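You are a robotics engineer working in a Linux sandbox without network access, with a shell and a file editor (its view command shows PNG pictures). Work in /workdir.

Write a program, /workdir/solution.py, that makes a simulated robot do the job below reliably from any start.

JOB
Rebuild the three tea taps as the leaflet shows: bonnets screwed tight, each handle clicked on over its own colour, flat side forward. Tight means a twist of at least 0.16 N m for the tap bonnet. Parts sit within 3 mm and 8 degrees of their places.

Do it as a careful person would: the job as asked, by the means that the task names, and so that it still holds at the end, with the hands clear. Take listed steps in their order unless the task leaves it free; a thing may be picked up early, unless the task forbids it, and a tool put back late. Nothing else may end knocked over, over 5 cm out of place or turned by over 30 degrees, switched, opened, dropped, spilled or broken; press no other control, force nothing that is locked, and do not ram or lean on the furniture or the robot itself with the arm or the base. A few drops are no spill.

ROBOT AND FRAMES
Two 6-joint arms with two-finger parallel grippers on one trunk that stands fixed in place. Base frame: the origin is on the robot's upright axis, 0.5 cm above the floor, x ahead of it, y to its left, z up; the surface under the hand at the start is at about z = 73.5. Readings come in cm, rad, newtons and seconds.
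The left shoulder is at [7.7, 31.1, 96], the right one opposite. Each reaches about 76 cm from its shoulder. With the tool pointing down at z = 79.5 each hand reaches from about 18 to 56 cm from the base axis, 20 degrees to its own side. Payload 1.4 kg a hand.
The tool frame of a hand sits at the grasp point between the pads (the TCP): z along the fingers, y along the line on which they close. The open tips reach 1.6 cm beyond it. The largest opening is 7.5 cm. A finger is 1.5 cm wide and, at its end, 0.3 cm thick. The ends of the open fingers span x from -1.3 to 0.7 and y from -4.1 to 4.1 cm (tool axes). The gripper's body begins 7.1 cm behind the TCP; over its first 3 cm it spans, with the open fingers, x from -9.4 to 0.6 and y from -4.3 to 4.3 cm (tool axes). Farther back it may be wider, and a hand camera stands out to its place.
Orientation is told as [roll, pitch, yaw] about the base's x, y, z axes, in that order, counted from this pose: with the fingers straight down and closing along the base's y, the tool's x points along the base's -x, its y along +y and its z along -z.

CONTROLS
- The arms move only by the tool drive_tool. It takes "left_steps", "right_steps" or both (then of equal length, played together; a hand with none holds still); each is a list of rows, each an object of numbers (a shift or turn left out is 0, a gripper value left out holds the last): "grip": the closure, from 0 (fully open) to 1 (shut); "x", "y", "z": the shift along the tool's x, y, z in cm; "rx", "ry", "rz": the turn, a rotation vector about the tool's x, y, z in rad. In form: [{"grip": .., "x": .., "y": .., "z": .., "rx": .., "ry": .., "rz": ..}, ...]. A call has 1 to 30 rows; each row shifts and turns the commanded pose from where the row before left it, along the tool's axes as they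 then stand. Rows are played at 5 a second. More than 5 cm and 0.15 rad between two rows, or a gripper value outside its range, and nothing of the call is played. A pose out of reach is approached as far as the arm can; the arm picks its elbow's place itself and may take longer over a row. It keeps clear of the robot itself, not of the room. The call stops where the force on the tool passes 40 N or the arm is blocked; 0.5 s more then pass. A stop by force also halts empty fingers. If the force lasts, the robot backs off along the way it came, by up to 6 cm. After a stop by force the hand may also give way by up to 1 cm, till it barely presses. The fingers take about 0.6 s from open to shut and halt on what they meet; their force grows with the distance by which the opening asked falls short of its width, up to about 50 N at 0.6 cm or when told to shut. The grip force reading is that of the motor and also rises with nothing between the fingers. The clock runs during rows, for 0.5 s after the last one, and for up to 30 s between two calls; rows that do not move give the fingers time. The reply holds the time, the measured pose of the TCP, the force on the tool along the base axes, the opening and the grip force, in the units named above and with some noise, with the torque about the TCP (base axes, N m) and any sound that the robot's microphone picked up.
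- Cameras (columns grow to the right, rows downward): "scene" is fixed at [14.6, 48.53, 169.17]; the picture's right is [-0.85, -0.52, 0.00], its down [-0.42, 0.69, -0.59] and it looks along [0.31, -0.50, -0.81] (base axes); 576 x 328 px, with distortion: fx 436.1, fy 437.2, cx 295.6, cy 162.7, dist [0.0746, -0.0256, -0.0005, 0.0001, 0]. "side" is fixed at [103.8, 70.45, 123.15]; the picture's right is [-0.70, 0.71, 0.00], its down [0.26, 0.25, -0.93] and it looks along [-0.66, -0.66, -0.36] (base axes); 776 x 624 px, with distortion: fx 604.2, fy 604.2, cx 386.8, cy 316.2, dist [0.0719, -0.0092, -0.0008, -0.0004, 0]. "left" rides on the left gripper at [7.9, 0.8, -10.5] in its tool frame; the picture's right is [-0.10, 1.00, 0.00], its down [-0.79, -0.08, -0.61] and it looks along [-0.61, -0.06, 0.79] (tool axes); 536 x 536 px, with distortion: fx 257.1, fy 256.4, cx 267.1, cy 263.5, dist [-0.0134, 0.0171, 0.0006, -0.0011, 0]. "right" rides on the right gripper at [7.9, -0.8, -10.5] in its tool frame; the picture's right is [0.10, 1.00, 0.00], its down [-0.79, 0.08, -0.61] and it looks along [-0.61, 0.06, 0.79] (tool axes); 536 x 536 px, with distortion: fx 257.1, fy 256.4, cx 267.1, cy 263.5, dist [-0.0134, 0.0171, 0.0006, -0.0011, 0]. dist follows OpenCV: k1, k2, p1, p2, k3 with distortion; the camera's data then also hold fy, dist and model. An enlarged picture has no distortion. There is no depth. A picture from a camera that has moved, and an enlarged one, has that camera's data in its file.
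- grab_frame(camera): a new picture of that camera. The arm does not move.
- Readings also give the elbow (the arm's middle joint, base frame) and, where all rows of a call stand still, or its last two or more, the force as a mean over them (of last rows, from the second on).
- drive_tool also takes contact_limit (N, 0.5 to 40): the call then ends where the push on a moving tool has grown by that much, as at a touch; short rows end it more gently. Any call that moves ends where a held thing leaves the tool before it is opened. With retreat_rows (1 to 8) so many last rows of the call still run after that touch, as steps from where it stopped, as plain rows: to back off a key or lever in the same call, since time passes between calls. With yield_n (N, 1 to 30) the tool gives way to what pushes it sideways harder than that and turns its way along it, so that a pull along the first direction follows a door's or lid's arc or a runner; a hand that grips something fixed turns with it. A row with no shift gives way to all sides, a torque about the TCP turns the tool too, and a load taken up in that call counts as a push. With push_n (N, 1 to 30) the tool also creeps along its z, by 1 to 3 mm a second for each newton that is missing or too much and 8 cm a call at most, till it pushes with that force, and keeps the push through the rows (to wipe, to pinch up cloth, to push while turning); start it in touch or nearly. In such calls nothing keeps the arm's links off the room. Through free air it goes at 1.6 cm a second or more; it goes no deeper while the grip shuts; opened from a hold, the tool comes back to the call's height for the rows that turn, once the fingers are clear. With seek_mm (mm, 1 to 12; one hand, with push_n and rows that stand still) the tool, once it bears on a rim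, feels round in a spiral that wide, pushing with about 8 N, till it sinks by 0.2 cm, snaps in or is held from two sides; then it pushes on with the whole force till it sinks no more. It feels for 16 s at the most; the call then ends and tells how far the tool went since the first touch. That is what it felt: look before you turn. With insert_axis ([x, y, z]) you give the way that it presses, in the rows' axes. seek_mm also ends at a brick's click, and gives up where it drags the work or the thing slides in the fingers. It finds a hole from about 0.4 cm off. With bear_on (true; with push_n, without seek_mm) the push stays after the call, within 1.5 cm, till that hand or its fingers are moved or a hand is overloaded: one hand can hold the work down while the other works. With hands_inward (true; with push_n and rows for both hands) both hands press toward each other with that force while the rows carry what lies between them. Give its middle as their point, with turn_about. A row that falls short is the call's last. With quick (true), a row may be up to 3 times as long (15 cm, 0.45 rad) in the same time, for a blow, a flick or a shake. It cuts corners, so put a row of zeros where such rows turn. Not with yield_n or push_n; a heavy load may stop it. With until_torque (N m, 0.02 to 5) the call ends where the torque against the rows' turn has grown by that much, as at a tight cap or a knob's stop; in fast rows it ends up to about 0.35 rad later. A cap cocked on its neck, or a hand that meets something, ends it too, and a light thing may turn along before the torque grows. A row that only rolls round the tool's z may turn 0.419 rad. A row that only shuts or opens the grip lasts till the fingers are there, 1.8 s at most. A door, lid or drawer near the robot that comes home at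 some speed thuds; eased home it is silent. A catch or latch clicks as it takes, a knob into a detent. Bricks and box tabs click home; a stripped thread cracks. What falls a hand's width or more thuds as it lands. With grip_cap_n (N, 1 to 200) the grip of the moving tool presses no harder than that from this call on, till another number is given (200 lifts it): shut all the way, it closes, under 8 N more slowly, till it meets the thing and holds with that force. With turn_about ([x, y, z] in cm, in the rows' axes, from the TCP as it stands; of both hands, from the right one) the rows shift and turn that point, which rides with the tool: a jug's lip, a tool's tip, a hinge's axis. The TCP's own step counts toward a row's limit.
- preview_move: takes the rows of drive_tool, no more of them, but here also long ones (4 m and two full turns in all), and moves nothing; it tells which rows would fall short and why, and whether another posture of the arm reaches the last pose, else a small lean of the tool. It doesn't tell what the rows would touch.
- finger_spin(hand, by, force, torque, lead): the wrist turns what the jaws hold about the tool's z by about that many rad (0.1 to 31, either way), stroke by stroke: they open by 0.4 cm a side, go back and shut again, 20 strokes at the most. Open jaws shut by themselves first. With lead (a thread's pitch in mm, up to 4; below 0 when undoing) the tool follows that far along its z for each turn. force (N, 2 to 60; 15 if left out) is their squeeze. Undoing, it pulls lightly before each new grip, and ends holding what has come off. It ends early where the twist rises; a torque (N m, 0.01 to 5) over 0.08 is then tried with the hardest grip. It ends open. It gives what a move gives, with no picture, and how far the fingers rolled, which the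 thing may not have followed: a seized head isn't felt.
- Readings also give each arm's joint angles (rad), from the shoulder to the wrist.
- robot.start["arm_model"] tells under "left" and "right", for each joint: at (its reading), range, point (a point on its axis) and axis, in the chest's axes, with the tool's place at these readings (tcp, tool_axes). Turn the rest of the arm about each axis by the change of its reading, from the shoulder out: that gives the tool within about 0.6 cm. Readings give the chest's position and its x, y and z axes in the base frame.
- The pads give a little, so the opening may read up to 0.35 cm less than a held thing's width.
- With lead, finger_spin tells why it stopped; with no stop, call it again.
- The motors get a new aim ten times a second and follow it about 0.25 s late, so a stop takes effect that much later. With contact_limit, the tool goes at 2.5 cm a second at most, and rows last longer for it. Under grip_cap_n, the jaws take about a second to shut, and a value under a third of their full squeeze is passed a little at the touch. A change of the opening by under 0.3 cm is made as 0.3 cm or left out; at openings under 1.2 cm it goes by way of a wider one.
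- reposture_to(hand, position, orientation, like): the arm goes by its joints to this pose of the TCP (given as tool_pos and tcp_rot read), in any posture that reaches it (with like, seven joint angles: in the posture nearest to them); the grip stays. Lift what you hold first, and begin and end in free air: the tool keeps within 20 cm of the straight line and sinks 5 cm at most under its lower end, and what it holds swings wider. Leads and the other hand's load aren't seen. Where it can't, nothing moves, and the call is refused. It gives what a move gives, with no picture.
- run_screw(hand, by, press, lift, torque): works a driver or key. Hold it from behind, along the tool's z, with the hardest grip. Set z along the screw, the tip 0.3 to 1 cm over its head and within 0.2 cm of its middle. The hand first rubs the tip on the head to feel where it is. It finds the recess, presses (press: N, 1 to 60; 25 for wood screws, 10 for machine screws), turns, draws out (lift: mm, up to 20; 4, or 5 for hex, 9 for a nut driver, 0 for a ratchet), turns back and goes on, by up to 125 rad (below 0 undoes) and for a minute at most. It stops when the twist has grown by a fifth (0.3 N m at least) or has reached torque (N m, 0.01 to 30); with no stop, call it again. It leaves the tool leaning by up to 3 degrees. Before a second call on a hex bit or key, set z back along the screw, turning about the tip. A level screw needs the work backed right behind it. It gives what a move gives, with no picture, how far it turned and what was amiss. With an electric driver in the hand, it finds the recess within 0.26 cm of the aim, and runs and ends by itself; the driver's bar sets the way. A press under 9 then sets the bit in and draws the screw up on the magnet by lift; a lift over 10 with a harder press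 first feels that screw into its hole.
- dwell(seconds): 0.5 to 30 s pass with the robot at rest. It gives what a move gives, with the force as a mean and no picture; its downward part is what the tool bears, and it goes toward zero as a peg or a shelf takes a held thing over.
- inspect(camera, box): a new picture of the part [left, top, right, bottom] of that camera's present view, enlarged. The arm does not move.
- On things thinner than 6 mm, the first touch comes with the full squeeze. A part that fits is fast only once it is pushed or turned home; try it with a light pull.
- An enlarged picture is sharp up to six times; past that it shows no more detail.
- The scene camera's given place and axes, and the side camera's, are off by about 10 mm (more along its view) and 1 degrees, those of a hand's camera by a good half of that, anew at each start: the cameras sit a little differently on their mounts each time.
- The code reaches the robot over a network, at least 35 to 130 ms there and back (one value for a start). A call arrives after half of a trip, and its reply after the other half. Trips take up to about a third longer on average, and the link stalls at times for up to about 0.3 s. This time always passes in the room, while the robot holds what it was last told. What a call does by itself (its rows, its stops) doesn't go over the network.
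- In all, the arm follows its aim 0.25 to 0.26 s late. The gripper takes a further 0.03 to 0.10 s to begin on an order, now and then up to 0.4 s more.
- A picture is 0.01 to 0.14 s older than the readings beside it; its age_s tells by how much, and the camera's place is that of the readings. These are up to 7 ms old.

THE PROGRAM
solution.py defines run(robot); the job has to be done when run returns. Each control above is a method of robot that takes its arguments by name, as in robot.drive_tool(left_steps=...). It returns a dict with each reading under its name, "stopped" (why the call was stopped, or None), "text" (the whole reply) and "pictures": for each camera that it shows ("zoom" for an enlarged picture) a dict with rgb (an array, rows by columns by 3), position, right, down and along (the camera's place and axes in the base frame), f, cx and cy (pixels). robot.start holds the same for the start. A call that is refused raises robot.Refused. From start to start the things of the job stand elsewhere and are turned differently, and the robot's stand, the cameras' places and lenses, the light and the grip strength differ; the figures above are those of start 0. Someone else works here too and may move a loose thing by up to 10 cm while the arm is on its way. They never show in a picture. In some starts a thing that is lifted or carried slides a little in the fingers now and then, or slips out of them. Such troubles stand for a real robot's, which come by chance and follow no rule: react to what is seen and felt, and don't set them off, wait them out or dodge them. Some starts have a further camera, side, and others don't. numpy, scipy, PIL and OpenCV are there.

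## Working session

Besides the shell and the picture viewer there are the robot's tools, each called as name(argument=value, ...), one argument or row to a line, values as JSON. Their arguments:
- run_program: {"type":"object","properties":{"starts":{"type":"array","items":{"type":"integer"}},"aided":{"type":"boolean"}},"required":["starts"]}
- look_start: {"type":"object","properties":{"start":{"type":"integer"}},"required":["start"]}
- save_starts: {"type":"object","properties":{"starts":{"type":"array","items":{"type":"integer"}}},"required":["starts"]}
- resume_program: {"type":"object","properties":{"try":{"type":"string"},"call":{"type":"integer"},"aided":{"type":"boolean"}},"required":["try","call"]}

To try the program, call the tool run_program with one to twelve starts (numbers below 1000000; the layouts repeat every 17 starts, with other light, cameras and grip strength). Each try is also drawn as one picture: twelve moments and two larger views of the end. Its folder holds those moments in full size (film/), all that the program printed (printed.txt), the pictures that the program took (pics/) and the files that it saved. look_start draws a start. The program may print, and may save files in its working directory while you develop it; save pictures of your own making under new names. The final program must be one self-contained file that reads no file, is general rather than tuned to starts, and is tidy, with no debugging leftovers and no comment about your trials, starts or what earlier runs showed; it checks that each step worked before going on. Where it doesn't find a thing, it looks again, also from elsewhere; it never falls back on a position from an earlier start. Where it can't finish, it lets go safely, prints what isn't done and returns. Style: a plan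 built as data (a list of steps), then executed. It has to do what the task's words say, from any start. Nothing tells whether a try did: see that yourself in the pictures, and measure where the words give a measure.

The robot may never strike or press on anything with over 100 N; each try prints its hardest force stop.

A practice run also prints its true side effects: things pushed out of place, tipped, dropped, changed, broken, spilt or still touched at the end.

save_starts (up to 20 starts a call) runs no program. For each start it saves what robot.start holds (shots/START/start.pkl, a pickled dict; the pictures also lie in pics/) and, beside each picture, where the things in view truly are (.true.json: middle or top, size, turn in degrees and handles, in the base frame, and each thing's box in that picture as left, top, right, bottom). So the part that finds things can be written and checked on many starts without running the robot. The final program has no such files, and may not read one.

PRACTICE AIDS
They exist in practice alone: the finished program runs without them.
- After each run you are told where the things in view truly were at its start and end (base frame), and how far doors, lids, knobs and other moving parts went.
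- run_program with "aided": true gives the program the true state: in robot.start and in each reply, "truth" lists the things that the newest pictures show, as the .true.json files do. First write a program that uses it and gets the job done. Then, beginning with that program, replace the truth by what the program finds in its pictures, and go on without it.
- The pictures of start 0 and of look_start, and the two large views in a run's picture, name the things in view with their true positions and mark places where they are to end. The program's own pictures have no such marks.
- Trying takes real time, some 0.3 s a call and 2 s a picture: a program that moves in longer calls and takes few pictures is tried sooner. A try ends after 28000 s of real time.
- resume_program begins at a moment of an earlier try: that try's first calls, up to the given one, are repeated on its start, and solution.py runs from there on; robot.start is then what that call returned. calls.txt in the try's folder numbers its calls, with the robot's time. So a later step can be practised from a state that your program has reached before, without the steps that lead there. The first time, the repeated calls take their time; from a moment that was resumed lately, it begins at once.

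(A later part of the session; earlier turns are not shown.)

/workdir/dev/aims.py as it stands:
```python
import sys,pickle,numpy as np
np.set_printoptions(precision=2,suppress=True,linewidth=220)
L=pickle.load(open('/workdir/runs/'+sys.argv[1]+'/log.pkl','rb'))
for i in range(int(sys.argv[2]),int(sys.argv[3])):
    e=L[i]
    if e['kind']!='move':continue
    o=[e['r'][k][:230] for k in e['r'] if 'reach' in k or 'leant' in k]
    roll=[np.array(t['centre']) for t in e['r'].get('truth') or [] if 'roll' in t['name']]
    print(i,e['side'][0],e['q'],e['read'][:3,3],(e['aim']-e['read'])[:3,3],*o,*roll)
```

```bash
cd /workdir && python3 dev/v.py 030_start310 34 44 74 80 && python3 dev/aims.py 030_start304 394 407 | cut -c1-120
```

```text
394 l [ 0.7   0.92  1.05  0.51  1.46 -0.06] [50.35 -9.21 86.42] [-0.02 -0.37 -0.32]
395 l [ 0.7   0.93  1.05  0.51  1.46 -0.06] [50.33 -9.18 85.95] [ 0.18 -0.55 -0.35]
396 l [ 0.7   0.93  1.06  0.48  1.46 -0.06] [50.54 -9.35 85.95] [-0.21 -0.24 -0.73]
397 l [ 0.7   0.93  1.07  0.47  1.46 -0.06] [50.51 -9.33 85.73] [-0.14 -0.28 -0.79]
400 l [ 0.7   0.95  1.03  0.51  1.47 -0.06] [50.34 -9.26 85.05] [-0.1  -0.45 -0.22]
401 l [ 0.7   0.96  1.02  0.51  1.48 -0.06] [50.48 -9.33 85.  ] [-0.07 -0.33 -0.52]
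405 l [ 0.71  0.97  1.02  0.5   1.47 -0.06] [50.54 -9.84 84.64] [-0.13  0.17 -0.16]
406 l [ 0.71  0.94  0.94  0.6   1.47 -0.06] [50.47 -9.85 87.92] [ 0.14 -0.31  1.32]
```

View /workdir/tmp/a.png

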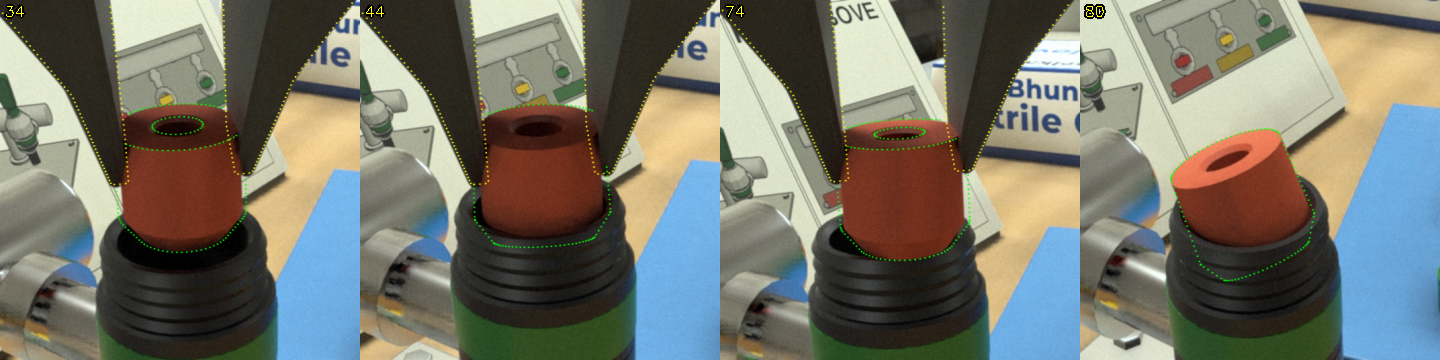

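```bash
cd /workdir && wc -l dev/m*.py && cat dev/m3_things.py dev/m4_vision.py
```

```text
   91 dev/m1_geom.py
  228 dev/m2_shape.py
  157 dev/m3_things.py
  172 dev/m4_vision.py
  175 dev/m5_arm.py
  212 dev/m6_hand.py
  354 dev/m7_work.py
  107 dev/m8_stray.py
  244 dev/m9_job.py
 1740 total
from m2_shape import *  #dev

# ---------------------------------------------------------------- the things of the job
# A part's frame has z along its axis and its origin where the part bears on its seat.
# The tap stand's and the boards' frames lie on the table, x pointing away from the worker.

TAPS = {"red": 9.5, "yellow": 0.0, "green": -9.5}
NECK_TOP = 9.7
BOARD_HALF = (9.5, 8.5)
BOARD_TOP = {"drain board": 1.2, "peg board": 0.8}
BOARD_ROWS = (5.5, 0.0, -5.5)
FULL_OPENING = 7.5

# column: where on its board; support: the least share of its edges that a picture shows; size: between the
# pads, along its axes; room: how much wider the fingers open; hold: the pads' height on it; squeeze and
# push, to get it in: N. Its heights in the tap: clear of it, surely gone in, the lowest while it is held, and seated.
Kind = namedtuple("Kind", "board column support size room hold squeeze push clear entered lowest seat")
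KINDS = {
    "plug": Kind("drain board", -6.0, 0.28, (2.2, 2.2, 2.0), 1.6, 1.8, 12, 4, 9.7, 9.45, 8.9, 7.0),
    "stem": Kind("drain board", 0.0, 0.47, (0.8, 0.8, 4.8), 1.6, 2.2, 45, 4, 10.2, 9.27, 8.7, 9.0),
    "spring": Kind("drain board", 6.0, 0.27, (1.5, 1.5, 2.0), 1.4, 1.5, 18, 0, 13.0, 10.6, 9.0, 9.36),
    "bonnet": Kind("peg board", -5.0, 0.32, (4.2, 4.2, 3.0), 1.1, 1.0, 30, 4, 13.0, 9.65, 9.3, 8.8),
    "handle": Kind("peg board", 4.5, 0.35, (1.2, 2.85, 6.3), 1.6, 5.2, 45, 4, 13.0, 12.2, 11.85, 11.75),
}
# How a part can lie on level ground: its lean, and its turn about its own axis, in degrees.
RESTS = {"plug": ((0, 0), (90, 0), (180, 0)), "stem": ((99, 0),), "spring": ((0, 0), (90, 0)),
         "bonnet": ((0, 0), (90, 0), (122, 0), (180, 0)), "handle": ((93, 0), (85, 90))}


def patch(xs, ys, z, tint):
    return box(xs, ys, (z - 0.01, z), tint)


def tap_shape(colour):
    return shape_of(
        Lathe([(0.735, 3.39), (0.84, 5.6), (1.69, 6.46), (1.69, 7.28)], "black"),
        Lathe([(1.71, 7.28), (1.71, 8.29)], colour, {0: colour}),
        Lathe([(1.69, 8.29), (1.69, 8.62), (1.54, 8.72), (1.54, 9.58), (1.5, NECK_TOP)], "black",
              {0: "black"}, 1.21),
        patch((-3.99, -2.01), (-3.79, 3.79), 0.52, colour))


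def stand_shape():
    along_x, along_y = turn((0, np.pi / 2, 0)), turn((np.pi / 2, 0, 0))
    shape = shape_of(patch((-4.23, 8.8), (-14.32, 14.32), 0.5, "any"))
    shape.append((Lathe([(1.58, -12.32), (1.58, 12.32)], "any"), pose((6.5, 0, 7), along_y)))
    for colour, y in TAPS.items():
        shape += placed(tap_shape(colour), pose((0, y, 0)))
        shape.append((Lathe([(0.8, 1.4), (0.8, 3.6), (1.15, 3.6), (1.15, 5)], None), pose((0, y, 7), along_x)))
    post = Lathe([(1.6, 0.5), (1.6, 0.8), (1, 0.8), (1, 6)], None)
    return shape + [(post, pose((6.5, y, 0))) for y in (-4.75, 4.75)]


def board_shape(name):
    (x, y), top = BOARD_HALF, BOARD_TOP[name]
    pegs = [(Lathe([(0.35, 0), (0.35, 1)], None), pose((KINDS["handle"].column, row, top))) for row in BOARD_ROWS]
    return shape_of(box((-x, x), (-y, y), (0, top), "blue")) + pegs * (name == "peg board")


@functools.cache
def handle_shape(colour):
    levels = ((0.605, 0.88, 1.2), (0.62, 1.44, 6.0), (0.52, 1.2, 6.4))
    corners = [(a * x, b * y, z) for thick, wide, z in levels for a in (1, -1) for b in (1, -1)
               for x, y in ((thick, wide - 0.15), (thick - 0.15, wide))]
    return shape_of(Union(Lathe([(0.92, 0), (0.92, 1.27)], colour), Block(corners, colour)),
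                    patch((-0.55, 0.55), (-1.15, 1.15), 6.4, "any"))


PART_SHAPES = {
    "plug": shape_of(Lathe([(0.86, 0), (1.15, 0.39), (1.15, 2)], "red", {2: "any"}, 0.44)),
    "stem": shape_of(Lathe([(0.22, -0.8), (0.39, -0.55), (0.39, 0), (0.95, 0), (0.95, 0.31), (0.4, 0.31), (0.4, 3.75),
                            (0.26, 4)], "any")),
    "spring": [(Coil(0.655, 0.093, [(0, 0.095), (0.6, 0.11), (5.4, 1.89), (6, 1.905)]), flat_pose(0, 0, 0, -np.pi / 2))],
    "bonnet": shape_of(Lathe([(2.09, 0), (2.09, 1.6), (1.2, 3)], "any", {1: "any", 2: "any"}, 0.476)),
}
SPRING_ROOM = shape_of(Lathe([(0.47, 0.31), (0.47, 2.35)], None))
FIXTURE_SHAPES = {"stand": stand_shape(), **{name: board_shape(name) for name in BOARD_TOP}}


class Part:
    """A loose part. It lies at `at` in the frame of `on`: a board, the stand or a hand; None while it is lost.
    fast: pushed, screwed or clicked home; stray: away from its place on the board; missing: sought in vain;
    sprung: a stem that may have a spring on it."""

    def __init__(self, name, on, at):
        self.name, self.on, self.at, self.colour, self.tap = name, on, at, "any", None
        self.fast = self.stray = self.missing = self.sprung = False

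    @property
    def kind(self):
        return KINDS[self.name]._replace(hold=3.0) if self.sprung else KINDS[self.name]

    @property
    def shape(self):
        return handle_shape(self.colour) if self.name == "handle" else PART_SHAPES[self.name] + SPRING_ROOM * self.sprung

    @property
    def middle(self):
        return ball_round(self.shape[0][0])[0]

    def width(self, grips):
        """How wide it is between the pads in these grips, which are poses of the tool in its frame."""
        return norm(grips[..., :3, 1] * self.kind.size, axis=-1)

    def gape(self, grips):
        return np.minimum(self.width(grips) + self.kind.room, FULL_OPENING).round(1)

    def rests(self, yaws):
        """The poses in which it can lie on level ground with its middle over the origin."""
        poses = [pose(rotation=turn((0, lean * DEG, 0)) @ turn(UP * spin * DEG)) @ pose(-self.middle)
                 for lean, spin in RESTS[self.name]]
        return [flat_pose(0, 0, -corners_of(placed(self.shape, p))[:, 2].min(), yaw) @ p for p in poses for yaw in yaws]

    @property
    def rise(self):
        """How far it is above its seat in the tap."""
        return self.at[2, 3] - self.kind.seat

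    @property
    def steady(self):
        """Whether its place is so sure that it helps to find what it stands on."""
        return self.fast and self.name == "bonnet" if self.tap else not self.stray

    @property
    def proud(self):
        return self.rise > 0.28

    def would_sit(self, tap, at):
        """Whether it is down in a tap and upright at this pose."""
        return at[2, 3] < self.kind.entered and lean_of(at) < 7 * DEG and norm(at[:2, 3] - (0, TAPS[tap])) < 0.7

    @property
    def sits(self):
        return bool(self.tap) and self.would_sit(self.tap, raised(self.at, -0.1))


@functools.cache
def hand_shape(opening):
    """Both fingers, the gripper's body and the wrist in the tool frame."""
    levels = ((1.6, 0.6, -0.5, -0.04, 0.26), (-0.93, 0.62, -2.79, 0.07, 0.68), (-2.6, 0.64, -4.24, 0.14, 1.33),
              (-4.0, 0.65, -5.73, 0.2, 1.91), (-6.0, 0.6, -9.0, 0.25, 2.8))
    shape = shape_of(box((-9.4, 0.6), (-4.8, 4.8), (-12, -5.9)), box((-8, -0.8), (-3.6, 3.6), (-27, -12)))
    for side in (1, -1):
        rings = [[(x, side * (opening / 2 + y), z) for x in (front, back) for y in (inner, outer)]
                 for z, front, back, inner, outer in levels]
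        shape += shape_of(Union(*(Block(rings[k] + rings[k + 1], "black" if k < 3 else None) for k in range(4))))
    return shape


def board_pattern():
    x, y = BOARD_HALF
    return [((-x - 3, x + 3), (-y - 3, y + 3), "any"), ((-x, x), (-y, y), "blue")]


def stand_pattern():
    labels = [((-4, -2), (y - 3.8, y + 3.8), colour) for colour, y in TAPS.items()]
    return [((-4.2, 0), (-14.3, 14.3), "any"), *labels]
from m3_things import *  #dev

# ---------------------------------------------------------------- fitting shapes to pictures

Fit = namedtuple("Fit", "pose cov support count")
Sight = namedtuple("Sight", "view camera others")


class View:
    """A picture without distortion. The camera's frame is right, down, along."""

    def __init__(self, picture):
        self.rgb = np.asarray(picture["rgb"])
        self.f, self.centre = picture["f"], np.array([picture["cx"], picture["cy"]]) - 0.3
        self.size = np.array(self.rgb.shape[1::-1])
        axes = np.array([picture["right"], picture["down"], picture["along"]]).T
        self.stated = pose(picture["position"], Rotation.from_matrix(axes).as_matrix())
        self.smooth = cv2.GaussianBlur(self.rgb.astype(np.float32), (0, 0), 0.7)
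        self.slopes = [cv2.Sobel(self.smooth, -1, *order, scale=0.125) for order in ((1, 0), (0, 1))]

    def project(self, points):
        return self.f * points[..., :2] / np.maximum(points[..., 2:], 1e-3) + self.centre

    def rays(self, pixels):
        flat = (np.asarray(pixels, float) - self.centre) / self.f
        return unit(np.concatenate([flat, np.ones_like(flat[..., :1])], -1))

    def shows(self, pixels, border=2):
        return ((pixels > border) & (pixels < self.size - 1 - border)).all(-1)

    def strength(self, pixels, normals, tints):
        """For a row of pixels per edge: the slope across that edge, and how much it looks like it."""
        gx, gy, rgb = (cv2.remap(image, pixels.astype(np.float32), None, cv2.INTER_LINEAR)
                       for image in (*self.slopes, self.smooth))
        nx, ny = normals[:, 0, None, None], normals[:, 1, None, None]
        across = gx * nx + gy * ny
        size, sideways = norm(across, axis=2) + 1e-6, norm(gy * nx - gx * ny, axis=2)
        fading = np.maximum(*(np.einsum("ijk,ik->ij", unit(across / level), -unit(tints)) for level in (1, rgb + 10)))
        sense = np.where(tints.any(1)[:, None], np.clip(fading * 5 + 0.3, 0, 1), 1)
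        straight = np.clip(1.5 - 2 * sideways / size, 0, 1)
        return size, sense * straight * size ** 2 / (size ** 2 + 25) * (0.7 + 0.3 * size / (size + 25))


class Trace:
    """The edges of a shape at a pose as one sight should show them."""

    def __init__(self, shape, at, sight, spacing):
        self.view, lens = sight.view, inv(sight.camera) @ at
        rows = edges_of(shape, inv(lens)[:3, 3], spacing / self.view.f, placed(sight.others, inv(at)))
        rows = rows[self.view.shows(self.view.project(carry(lens, rows[:, :3])), 3)]
        self.places, self.tints = rows[:, :3], rows[:, 9:]
        points = carry(lens, self.places)
        self.pixels = self.view.project(points)
        plane = np.cross(points, rows[:, 3:6] @ lens[:3, :3].T)
        plane *= np.where((plane * (rows[:, 6:9] @ lens[:3, :3].T)).sum(1, keepdims=True) < 0, -1, 1)
        plane /= norm(plane[:, :2], axis=1, keepdims=True) + 1e-12
        self.normals = plane[:, :2]
        pull = plane @ lens[:3, :3] * self.view.f / points[:, 2:]
        self.jacobian = np.c_[pull, np.cross(self.places, pull)]

    def profile(self, reach):
        offsets = np.arange(-reach, reach + 1.0)
        pixels = self.pixels[:, None] + self.normals[:, None] * offsets[:, None]
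        return self.view.strength(pixels, self.normals, self.tints)

    def peaks(self, reach):
        """Offsets (px, outward) and scores of the picture's edges that lie across each edge."""
        size, score = self.profile(reach)
        before, here, after = size[:, :-2], size[:, 1:-1], size[:, 2:]
        score = score[:, 1:-1] * ((here >= before) & (here > after))
        nearby = cv2.dilate(size, np.ones((1, 9)))[:, 1:-1]
        offsets = np.arange(1 - reach, reach) + (0.5 * (after - before) / (2 * here - before - after + 1e-9)).clip(-1, 1)
        return offsets, score * np.clip(3 * here / nearby - 0.3, 0, 1)


def refine(shape, guess, cov, sights, start=None, blurs=(5, 3, 1.6, 1.0), spacing=4):
    """Pulls a shape's edges onto the pictures' edges, from coarse to fine; guess and cov are the prior."""
    at, prior = guess if start is None else start, inv(cov)
    for blur in blurs:
        traces = [t for t in (Trace(shape, at, sight, spacing) for sight in sights) if len(t.pixels)]
        if not traces:
            return Fit(guess, cov, 0.0, 0)
        offsets, scores = (np.vstack(part) for part in zip(*(t.peaks(int(3 * blur + 4)) for t in traces)))
        jacobian = np.vstack([t.jacobian for t in traces])
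        gone, step = to_twist(inv(guess) @ at), np.zeros(6)
        for width in np.linspace(1.2, 0.8, 6) * blur:
            weights = scores * np.exp(-0.5 * ((offsets - (jacobian @ step)[:, None]) / width) ** 2)
            total = weights.sum(1)
            target = (weights * offsets).sum(1) / (total + 1e-9)
            trust = total / (total + 0.3) / (1.5 * width) ** 2
            information = jacobian.T @ (jacobian * trust[:, None]) + prior
            step = np.linalg.solve(information, jacobian.T @ (trust * target) - prior @ gone)
        at = at @ from_twist(step)
    near = np.exp(-0.5 * ((offsets - (jacobian @ step)[:, None]) / 1.2) ** 2)
    return Fit(at, inv(information), float((scores * near).max(1).mean()), len(jacobian))


def slide(shape, guess, sight, reach, best=3):
    """Poses that best overlay the picture when the shape's image slides by up to reach pixels."""
    trace = Trace(shape, guess, sight, 6)
    if len(trace.pixels) < 8:
        return []
    pick = slice(None, None, 1 + len(trace.pixels) // 400)
    line = np.arange(-reach, reach + 1, 2.0)
    shifts = np.dstack(np.meshgrid(line, line)).reshape(-1, 2)
    score = sight.view.strength(trace.pixels[pick, None] + shifts, trace.normals[pick], trace.tints[pick])[1]
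    score = cv2.GaussianBlur(score.mean(0).reshape(len(line), -1), (0, 0), 1.0)
    tops = np.where(score == cv2.dilate(score, np.ones((3, 3))), score, 0).ravel()
    middle = trace.pixels.mean(0)
    swings = [align(sight.view.rays(middle), sight.view.rays(middle + shifts[k])) for k in np.argsort(-tops)[:best]]
    return [sight.camera @ pose(rotation=swing) @ inv(sight.camera) @ guess for swing in swings]


def locate(shape, guess, cov, sight, reach):
    """The best fit of a shape whose image may lie up to reach pixels from the guess."""
    def merit(fit):
        gone = to_twist(inv(guess) @ fit.pose)
        return fit.support - 0.015 * np.sqrt(gone @ inv(cov) @ gone)

    fits = [refine(shape, guess, cov, [sight], start, spacing=6) for start in [guess, *slide(shape, guess, sight, reach)]]
    return refine(shape, guess, cov, [sight], max(fits, key=merit).pose, (2, 1.2, 0.8))


def sweep(shape, rests, cells, sight, slack):
    """Tries a shape in each of its rests on each spot of each cell (a cluster of spots), and gives the best pose
    for each rest and cell, the likeliest first. An edge counts if it is within slack pixels."""
    view, lens, tint = sight.view, inv(sight.camera), np.array([TINTS[shape[0][0].tint]], float)
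    grid, ways = np.dstack(np.meshgrid(*(np.arange(0, size, 2) for size in view.size))), np.arange(16) * np.pi / 8
    maps = [view.strength(grid, np.array([[np.cos(way), np.sin(way)]]), tint)[1] for way in ways]
    maps = np.array([cv2.blur(cv2.dilate(one, np.ones((int(slack) | 1,) * 2)), (3, 3)) for one in maps])
    found = []
    for spots, rest in itertools.product(cells, rests):
        trace = Trace(shape, pose(spots.mean(0)) @ rest, sight._replace(others=()), 6)
        outline = (trace.tints == tint).all(1)
        if outline.sum() > 12:
            shifts = view.project(carry(lens, spots)) - view.project(carry(lens, spots.mean(0)))
            x, y = ((trace.pixels[outline, None] + shifts + 1).clip(0, view.size - 1) / 2).astype(int).T
            way = np.round(np.arctan2(*trace.normals[outline].T[::-1]) / ways[1]).astype(int)
            scores = maps[way, y, x].mean(1)
            found.append((scores.max(), pose(spots[scores.argmax()]) @ rest))
    return [at for _, at in sorted(found, key=lambda pair: -pair[0])]


def chroma(rgb):
    """Colour apart from brightness."""
    return (rgb - rgb.mean(-1, keepdims=True)) / (rgb.mean(-1, keepdims=True) + 25)


def match_pattern(sight, pattern, z, yaws, best=3):
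    """Level poses at which a flat pattern of (xs, ys, tint) patches best matches the picture."""
    cells = np.moveaxis(np.mgrid[15:90:0.5, -65:65:0.5, z:z + 1:2][..., 0], 0, -1)
    pixels = sight.view.project(carry(inv(sight.camera), cells))
    seen = chroma(cv2.remap(sight.view.smooth, pixels.astype(np.float32), None, cv2.INTER_LINEAR))
    inside = sight.view.shows(pixels)
    seen[~inside] = np.median(seen[inside], axis=0)
    spots, scores = np.moveaxis(np.mgrid[-18:18.1:0.5, -18:18.1:0.5], 0, -1), []
    for yaw in yaws:
        x, y = np.moveaxis(spots @ turn(UP * yaw)[:2, :2], -1, 0)
        mask, model = np.zeros(x.shape, bool), np.zeros(x.shape + (3,))
        for xs, ys, tint in pattern:
            within = (xs[0] < x) & (x < xs[1]) & (ys[0] < y) & (y < ys[1])
            mask[within], model[within] = True, TINTS[tint]
        model[mask] -= model[mask].mean(0)
        agreement = sum(cv2.filter2D(seen[..., k], -1, model[..., k]) for k in range(3)) / norm(model)
        variance = cv2.filter2D(seen ** 2, -1, mask * 1.0) - cv2.filter2D(seen, -1, mask * 1.0) ** 2 / mask.sum()
        scores.append(agreement / np.sqrt(variance.sum(-1) + 0.01 * mask.sum()))
    scores, found = np.array(scores), []
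    for _ in range(best):
        k, i, j = np.unravel_index(scores.argmax(), scores.shape)
        found.append(flat_pose(*cells[i, j], yaws[k]))
        scores[:, norm(cells - cells[i, j], axis=-1) < 5] = -1
    return found
```

```bash
cd /workdir && cat dev/m7_work.py
```

```text
from m6_hand import *  #dev

# ---------------------------------------------------------------- handling parts

TILTS = np.arange(-177, 180, 5) * DEG
SPINS = np.arange(-180, 180, 10) * DEG
FEELING = ((-0.03, 0), (-0.15, 0), (0, 0), (0.13, 0), (-0.05, 0.13), (-0.05, -0.13), (-0.28, 0), (0.26, 0))
STROKE = 90 * DEG
TIGHT_READING = 0.34
HARDEST_PUSH = 30


@functools.cache
def grips_on(kind):
    """Poses of the tool in a part's frame, in a table. Its rows: by the part's sides at each tilt, then by its
    ends. Its columns: turned about the part's axis."""
    holds = [(kind.hold if abs(tilt) < 135 * DEG else kind.size[2] / 2, tool_rotation(0, tilt)) for tilt in TILTS]
    holds += [(min(kind.size[2] / 2, 0.7 * kind.hold), turn((side * np.pi / 2, 0, 0))) for side in (1, -1)]
    return np.array([[flat_pose(0, 0, z, spin) @ pose(-rotation @ PAD, rotation) for spin in SPINS]
                     for z, rotation in holds])


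def in_tap(tap, z, yaw=0.0):
    return flat_pose(0, TAPS[tap], z, yaw)


def cheapest(costs):
    return np.unravel_index(costs.argmin(), costs.shape)


class Hand(SeeingArm):
    """Takes, fits, screws and presses parts."""

    def take(self, reply):
        super().take(reply)
        for sound in re.findall("snap|pop", str(reply.get("heard"))) if self.held else ():
            self.held.fast = sound == "snap" and self.held.name == "handle"

    def play(self, aims, opening=None, **options):
        super().play(aims, opening, **options)
        if self.held and opening is None:
            if self.stopped:
                self.take(self.robot.dwell(seconds=1))
            if self.opening < 0.7 * self.held.width(inv(self.held.at)) - 0.15:
                self.lose(self.held, "slipped out of the fingers")

    def mark_lost(self, part):
        """Notes that a part is lost, and where in the stand's frame it was last."""
        part.on, part.at, part.tap = None, inv(self.places["stand"]) @ self.where(part), None

    def lose(self, part, how):
        self.mark_lost(part)
        raise Trouble(f"the {part.name} {how}")

    def grip_costs(self, part, at):
        """How awkward each grip is on a part at this pose. A handle is taken by its flats, edges or ends."""
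        grips = grips_on(part.kind)
        usable = abs(grips[..., :3, 1]).max(-1) > (0.999 if part.name == "handle" else 0)
        costs = np.full(usable.shape, np.inf)
        if not self.held:
            costs[usable] = self.costs(part, at, grips[usable], least_gap=-0.35)
        return costs

    def rise_under(self, part, tap):
        """How far a stem's seat is raised by a plug that stands proud in the tap."""
        return sum(plug.rise for plug in self.parts if (part.name, plug.name, plug.tap) == ("stem", "plug", tap) and plug.proud)

    def tap_costs(self, part, tap, grips):
        """A table, by grip and the part's yaw, of how awkward it is to put a part in a tap."""
        height = part.kind.lowest + self.rise_under(part, tap) + 0.15 * (part is self.held)
        seats = self.places["stand"] @ [in_tap(tap, height, yaw) for yaw in SPINS]
        askew = 0.5 * wrap(SPINS, np.pi) ** 2 if part.name == "handle" else 0
        return self.costs(part, seats, grips[..., None, :, :], straight=part.kind.clear + 0.5 - part.kind.lowest) + askew

    def must_see(self, name):
        """Looks at the stand or a board; if need be from farther back, and then returns."""
        if not self.look(name):
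            here = inv(self.places[name]) @ self.tool
            x, y, z = self.tool[:3, 3]
            self.travel(pose((max(x - 9, 32), y, z + 4), tool_rotation(wrap(yaw_of(self.tool)) / 2, 15 * DEG)))
            if not (self.look(name) or self.find(name, self.picture())):
                raise Trouble(f"the {name} is not in sight")
            self.travel(self.places[name] @ here)

    def servo(self, name, goal, point=PAD, within=0.1):
        """Takes the tool to a pose given in the frame of the stand or a board, and checks by looking."""
        for _ in range(3):
            self.settle(self.places[name] @ goal, point, within)
            self.look(name)
            say('   servo miss', carry(self.places[name] @ goal, point) - carry(self.tool, point))  #dev
            if self.misses(self.places[name] @ goal, point) < 1.4 * within:
                break

    def lower(self, goal, force):
        """Sinks to goal in short steps. Where it sticks, it aims lower, and only then pushes ever harder, up to
        force (N): in free air a push would throw the tool aside. It stops where it skids. Gives the last push."""
        lead = push = 0
        for _ in range(50):
            left = (self.tool - goal)[2, 3]
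            if left < 0.08 or push > force:
                break
            self.follow([raised(goal, max(left - 0.3, 0) - lead)], push=push)
            say('      lower', len(LOG) - 1, push, carry(self.tool, PAD) - carry(goal, PAD), self.force, self.opening, lead)  #dev
            if left - (self.tool - goal)[2, 3] > 0.1:
                lead, push = 0, max(push - 1, 0)
            elif norm((carry(self.tool, PAD) - carry(goal, PAD))[:2]) > 0.5:
                break
            elif push or lead > 0.3:
                lead, push = 0, push + 2
            else:
                lead += 0.2
        return push

    def bear(self, goal, push):
        """Pushes down with this force, at the height where the tool is, over goal."""
        self.follow([raised(goal, (self.tool - goal)[2, 3])], push=push)
        say('      push', len(LOG) - 1, push, carry(self.tool, PAD) - carry(goal, PAD), self.force, self.opening)  #dev

    def see_resting(self, part):
        """Measures a part that lies loose, or in its tap, where it may have sunk or tipped."""
        if not part.tap:
            doubt = ((0.5, 0.5, 0.3), 0.08) if part.stray else ((0.15, 0.15, 0.03), (0.005, 0.005, 0.05))
            nearby = [pose(turn(UP * way)[0]) @ part.at for way in SPINS[::6]]
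            return self.examine(part, spread(*doubt, pose(part.middle, part.at[:3, :3].T)), nearby * part.stray)
        sunk = [in_tap(part.tap, z, yaw_of(part.at)) for z in np.arange(part.kind.seat, part.kind.entered + 0.5, 0.55)]
        tipped = [in_tap(part.tap, min(part.kind.entered, 9.3) + lean / 2) @ pose(rotation=turn(lean * turn(UP * way)[0]))
                  for lean, step in ((0.2, 4), (0.45, 3), (0.7, 2), (0.95, 2)) for way in SPINS[::step]
                  if part.name not in ("handle", "spring")]
        return self.examine(part, spread((0.05, 0.05, 0.3), (0.03, 0.03, 0.15)), sunk + tipped)

    def see_tap(self, tap):
        """Measures the parts that show in a tap, from the top down."""
        inside = [part for part in reversed(self.parts) if part.tap == tap]
        self.look("stand")
        for part in inside:
            if part.fast and part.name != "handle":
                break
            if not (self.see_resting(part) or self.held):
                self.mark_lost(part)
            if part.tap: say('   NOW', part.at[:3, 3] - (0, TAPS[tap], 0), int(lean_of(part.at) / DEG), int(yaw_of(part.at) / DEG))  #dev
            if part.tap and part.name != "spring":
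                break
        if not all(part.tap for part in inside):
            raise Trouble(f"a part did not stay in the {tap} tap")

    def see_held(self):
        """Measures the held part, which may have swung or slid between the pads."""
        part = self.held
        doubt = spread(0.05, (0.015, 0.06, 0.015), inv(part.at) @ pose(PAD)) * (1 + 8 * part.stray) + spread((0, 0, 0.2), 0)
        swung = [about(PAD, turn((0, swing, 0))) @ part.at for swing in (-0.44, -0.22, 0.22, 0.44)]
        return self.examine(part, doubt, [*swung, inv(self.tool) @ raised(self.where(part), -0.7)])

    def come_over(self, part, grip):
        """Brings the open fingers to just above a part and measures where it is."""
        top = corners_of(placed(part.shape, part.at))[:, 2].max() - carry(part.at @ grip, PAD)[2] + 0.8
        for _ in range(2):
            self.travel(raised(self.where(part) @ grip, top + 3), part.gape(grip))
            (self.look if part.stray else self.must_see)(part.on)
            if self.misses(raised(self.where(part) @ grip, top + 3), PAD) < 2.5:
                break
        self.servo(part.on, raised(part.at @ grip, top + 0.7), within=0.2)
        if not self.see_resting(part):
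            self.lose(part, "is not where it was")

    def close_on(self, part, grip):
        """Brings the fingers down round a part and shuts them."""
        self.settle(raised(self.where(part) @ grip, (self.tool - self.where(part) @ grip)[2, 3]), PAD, 0.35)
        self.go(raised(self.where(part) @ grip, 0.1), step=0.6, learn=0.3)
        if part.stray:
            self.settle(self.where(part) @ grip, PAD, 0.14)
        else:
            self.servo(part.on, part.at @ grip)
        self.relax()
        self.grip(0, part.kind.squeeze)
        say('   closed', len(LOG) - 1, self.opening, carry(self.tool, PAD) - carry(self.where(part) @ grip, PAD))  #dev
        if abs(self.opening - part.width(grip)) > 0.45:
            self.grip(part.gape(grip))
            raise Trouble(f"the fingers missed the {part.name}")

    def take_hold(self, part, grip):
        self.come_over(part, grip)
        self.close_on(part, grip)
        part.on, part.at = self.side, inv(self.tool) @ self.where(part)
        part.at[1, 3] -= carry(part.at @ grip, PAD)[1]

    def pick(self, part, grip):
        self.take_hold(part, grip)
        part.tap, part.fast = None, False
        self.go(raised(self.tool, 3), step=0.5)

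    def let_go(self, ground, tap=None):
        """Opens the fingers and lifts them clear of the part."""
        part = self.held
        at = inv(self.places[ground]) @ self.where(part)
        self.grip(part.gape(inv(part.at)))
        part.on, part.at, part.tap, part.stray = ground, at, tap, not tap
        self.go(raised(self.tool, 3.5), step=0.7, learn=0.3)

    def leave_in(self, tap):
        self.look("stand")
        self.let_go("stand", tap)
        self.see_tap(tap)

    def insert(self, tap):
        """Lowers the held part lightly into a tap or over its stem, feeling round if it does not go.
        Gives the pose in the stand's frame at which it would be seated."""
        part, kind, rise = self.held, self.held.kind, self.rise_under(self.held, tap)
        spin = self.tap_costs(part, tap, inv(part.at)).argmin()

        def goal(z):
            return in_tap(tap, z + rise, SPINS[spin]) @ inv(part.at)

        def check_grip():
            self.see_held()
            if np.isinf(self.tap_costs(part, tap, inv(part.at))[spin]):
                raise Trouble(f"the {part.name} has moved in the fingers")

        self.travel(self.places["stand"] @ goal(kind.clear + 3))
        self.must_see("stand")
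        check_grip()
        for ahead, aside in FEELING:
            nudge = pose(turn(UP * yaw_of(goal(0))) @ (ahead, aside, 0))
            self.servo("stand", nudge @ goal(kind.clear + 0.45), part.at[:3, 3])
            check_grip()
            stand = self.places["stand"] @ nudge
            if self.settle(stand @ goal(kind.clear + 0.35), part.at[:3, 3], 0.13) < 0.35:
                self.lower(stand @ goal(kind.entered - 0.4), kind.push)
            say('   LOWERED', ahead, aside, (self.tool - stand @ goal(0))[2, 3] + rise)  #dev
            self.see_held()
            at = inv(stand) @ self.where(part)
            if part.would_sit(tap, raised(at, -rise)):
                return pose(nudge[:3, 3] / 2) @ in_tap(tap, kind.seat, SPINS[spin])
            self.go(raised(self.tool, kind.clear + rise + 0.45 - at[2, 3]), step=0.5)
            if self.adrift:
                break
        self.go(raised(self.tool, 2.5), step=0.5)
        self.see_tap(tap)
        raise Trouble(f"the {part.name} does not go into the {tap} tap")

    def sway(self, stem):
        """How far (cm) the tip of a stem is pushed off the axis of its tap."""
        upright, tip = self.places["stand"] @ in_tap(stem.tap, stem.kind.seat), 4 * UP
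        view = self.picture(carry(upright, [tip, -tip / 3]))
        neck = placed(tap_shape(stem.tap), pose(-UP * stem.kind.seat))
        upright = locate(neck, upright, spread(0.08, 0.003), self.sight(view, "stand"), 6).pose
        seen = locate(stem.shape, upright, spread(0.02, 0.04), self.sight(view, stem), 12).pose
        note_fit(self.parts.index(stem), Fit(seen, 0, 1, 0))  #dev
        shift, ray = carry(seen, tip) - carry(upright, tip), unit(carry(seen, tip) - self.camera[:3, 3])
        unseen = np.clip(1 + ray[2] / 0.4, 0, 0.8)
        say('      SWAY', len(LOG) - 1, shift @ turn(UP * yaw_of(self.tool)), unseen, true_near(stem, seen))  #dev
        return (shift - unseen * (shift @ ray) * ray) * (1, 1, 0)

    def ease_down(self, seat, stem):
        """Sets the held spring square on the stem's flange and clear of its shaft: if either rocks, both may jump."""
        spring = self.held
        self.look("stand")
        for slack in np.linspace(1, 1.8, 24):
            goal = self.places["stand"] @ seat @ inv(spring.at)
            self.go(raised(goal, 0.4))
            self.go(goal, learn=0.25)
            say('      ease', carry(self.tool, PAD) - carry(goal, PAD), lean_of(self.where(spring)) / DEG)  #dev
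            miss = norm((self.where(spring) - goal @ spring.at)[:3, 3])
            if miss < 0.12 * slack and lean_of(self.where(spring)) < 0.45 * slack * DEG:
                self.see_held()
                sway = self.sway(stem)
                if norm(sway) < 0.1 * slack and lean_of(self.where(spring)) < 3 * slack * DEG:
                    return
                seat = pose(-0.3 * sway @ self.places["stand"][:3, :3]) @ seat
        raise Trouble("the spring does not settle on its stem")

    def press_home(self, plug):
        """Pushes a plug down with the held stem, at last somewhat harder than that took, and notes how far it went."""
        seat = self.insert(plug.tap)
        goal = self.places["stand"] @ seat @ inv(self.held.at)
        push = self.lower(goal, HARDEST_PUSH)
        for more in (4, 7, 9):
            self.bear(goal, min(push + more, HARDEST_PUSH))
        self.bear(goal, 3)
        self.look("stand")
        lowest = inv(self.places["stand"]) @ self.tool
        self.go(raised(self.tool, 5), step=0.5)
        self.see_held()
        plug.at = in_tap(plug.tap, (lowest @ self.held.at)[2, 3] - plug.kind.size[2])
        say('   PRESSED', plug.at[2, 3])  #dev

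    def screw_stroke(self, part, readings):
        """Turns the gripped bonnet clockwise, in short steps once the torque rises. Adds to the readings of the
        torque (N m) about its axis and tells whether it has come tight."""
        axis, first, turned = carry(self.places["stand"], (0, TAPS[part.tap], 0)), self.tool, 0.0
        while turned < STROKE - 0.01:
            angles = turned + np.linspace(0, min((5 if max(readings[-3:]) > 0.15 else 15) * DEG, STROKE - turned), 4)[1:]
            start, turned = raised(first, (self.tool - first)[2, 3]), angles[-1]
            poses = [about(axis, turn(-UP * angle)) @ start for angle in angles]
            self.follow(poses, push=3)
            readings.append((self.torque + np.cross(self.tool[:3, 3] - axis, self.force) / 100)[2])
            say('      tw', len(LOG) - 1, turned / DEG, 'lag', wrap(yaw_of(self.tool) - yaw_of(poses[-1])) / DEG, 'tz', readings[-1], carry(self.tool, PAD) - carry(poses[-1], PAD), self.force, self.opening)  #dev
            if readings[-2] > TIGHT_READING - 0.1 and readings[-1] > TIGHT_READING:
                return True
            if self.stopped or self.misses(poses[-1], PAD) > 0.7:
                break
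        return False

    def screw(self, part, grip):
        """Screws a bonnet down, stroke by stroke. Tells whether it has come tight."""
        readings = [0.0]
        self.come_over(part, grip)
        for _ in range(14):
            part.at = in_tap(part.tap, part.at[2, 3])
            say('   STROKE', part.at[2, 3])  #dev
            self.close_on(part, grip)
            first = self.tool
            tight = self.screw_stroke(part, readings)
            self.relax()
            self.grip(part.gape(grip) + 0.4)
            if tight or self.adrift:
                break
            back = np.linspace(wrap(yaw_of(self.tool) - yaw_of(first)), 0, 14)
            self.follow([self.where(part) @ flat_pose(0, 0, 0.2, angle) @ grip for angle in back])
            self.examine(part, spread((0.05, 0.05, 0.3), 0.03))
        self.go(raised(self.tool, 3.5), step=0.7)
        return tight

    def click_on(self, part, grip):
        """Turns a handle on its stem till its flat side is forward, and presses till it clicks."""
        self.take_hold(part, grip)
        for _ in range(4):
            self.look("stand")
            self.see_held()
            at = inv(self.places["stand"]) @ self.where(part)
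            askew = wrap(yaw_of(at), np.pi)
            goal = self.places["stand"] @ in_tap(part.tap, at[2, 3], yaw_of(at) - askew) @ inv(part.at)
            say('   askew', askew / DEG, lean_of(at) / DEG, at[:3, 3])  #dev
            if abs(askew) < 2 * DEG and lean_of(at) < 2 * DEG:
                break
            left = np.linspace(askew, 0, 2 + int(abs(askew) / (4 * DEG)))[1:]
            self.follow([about((goal @ part.at)[:3, 3], turn(UP * angle)) @ goal for angle in left], push=1)
        for push in range(6, HARDEST_PUSH + 1, 2):
            if part.fast or (goal - self.tool)[2, 3] > 0.9:
                break
            self.bear(goal, push)
        self.bear(goal, 3)
        self.relax()
        self.leave_in(part.tap)

    def back_off(self):
        """Frees the hand after a step that did not work."""
        self.relax()
        if not self.held:
            self.grip(min(self.opening + 1, FULL_OPENING))
        self.go(raised(self.tool, np.clip(TABLE_HEIGHT + 24 - self.tool[2, 3], 0, 5)), step=0.7)

    def park(self):
        if self.tool[0, 3] > 28 or self.tool[1, 3] * self.outward < 35 or self.tool[2, 3] < 94:
            self.stand_at(26, 38, 97, 0, 10)
```

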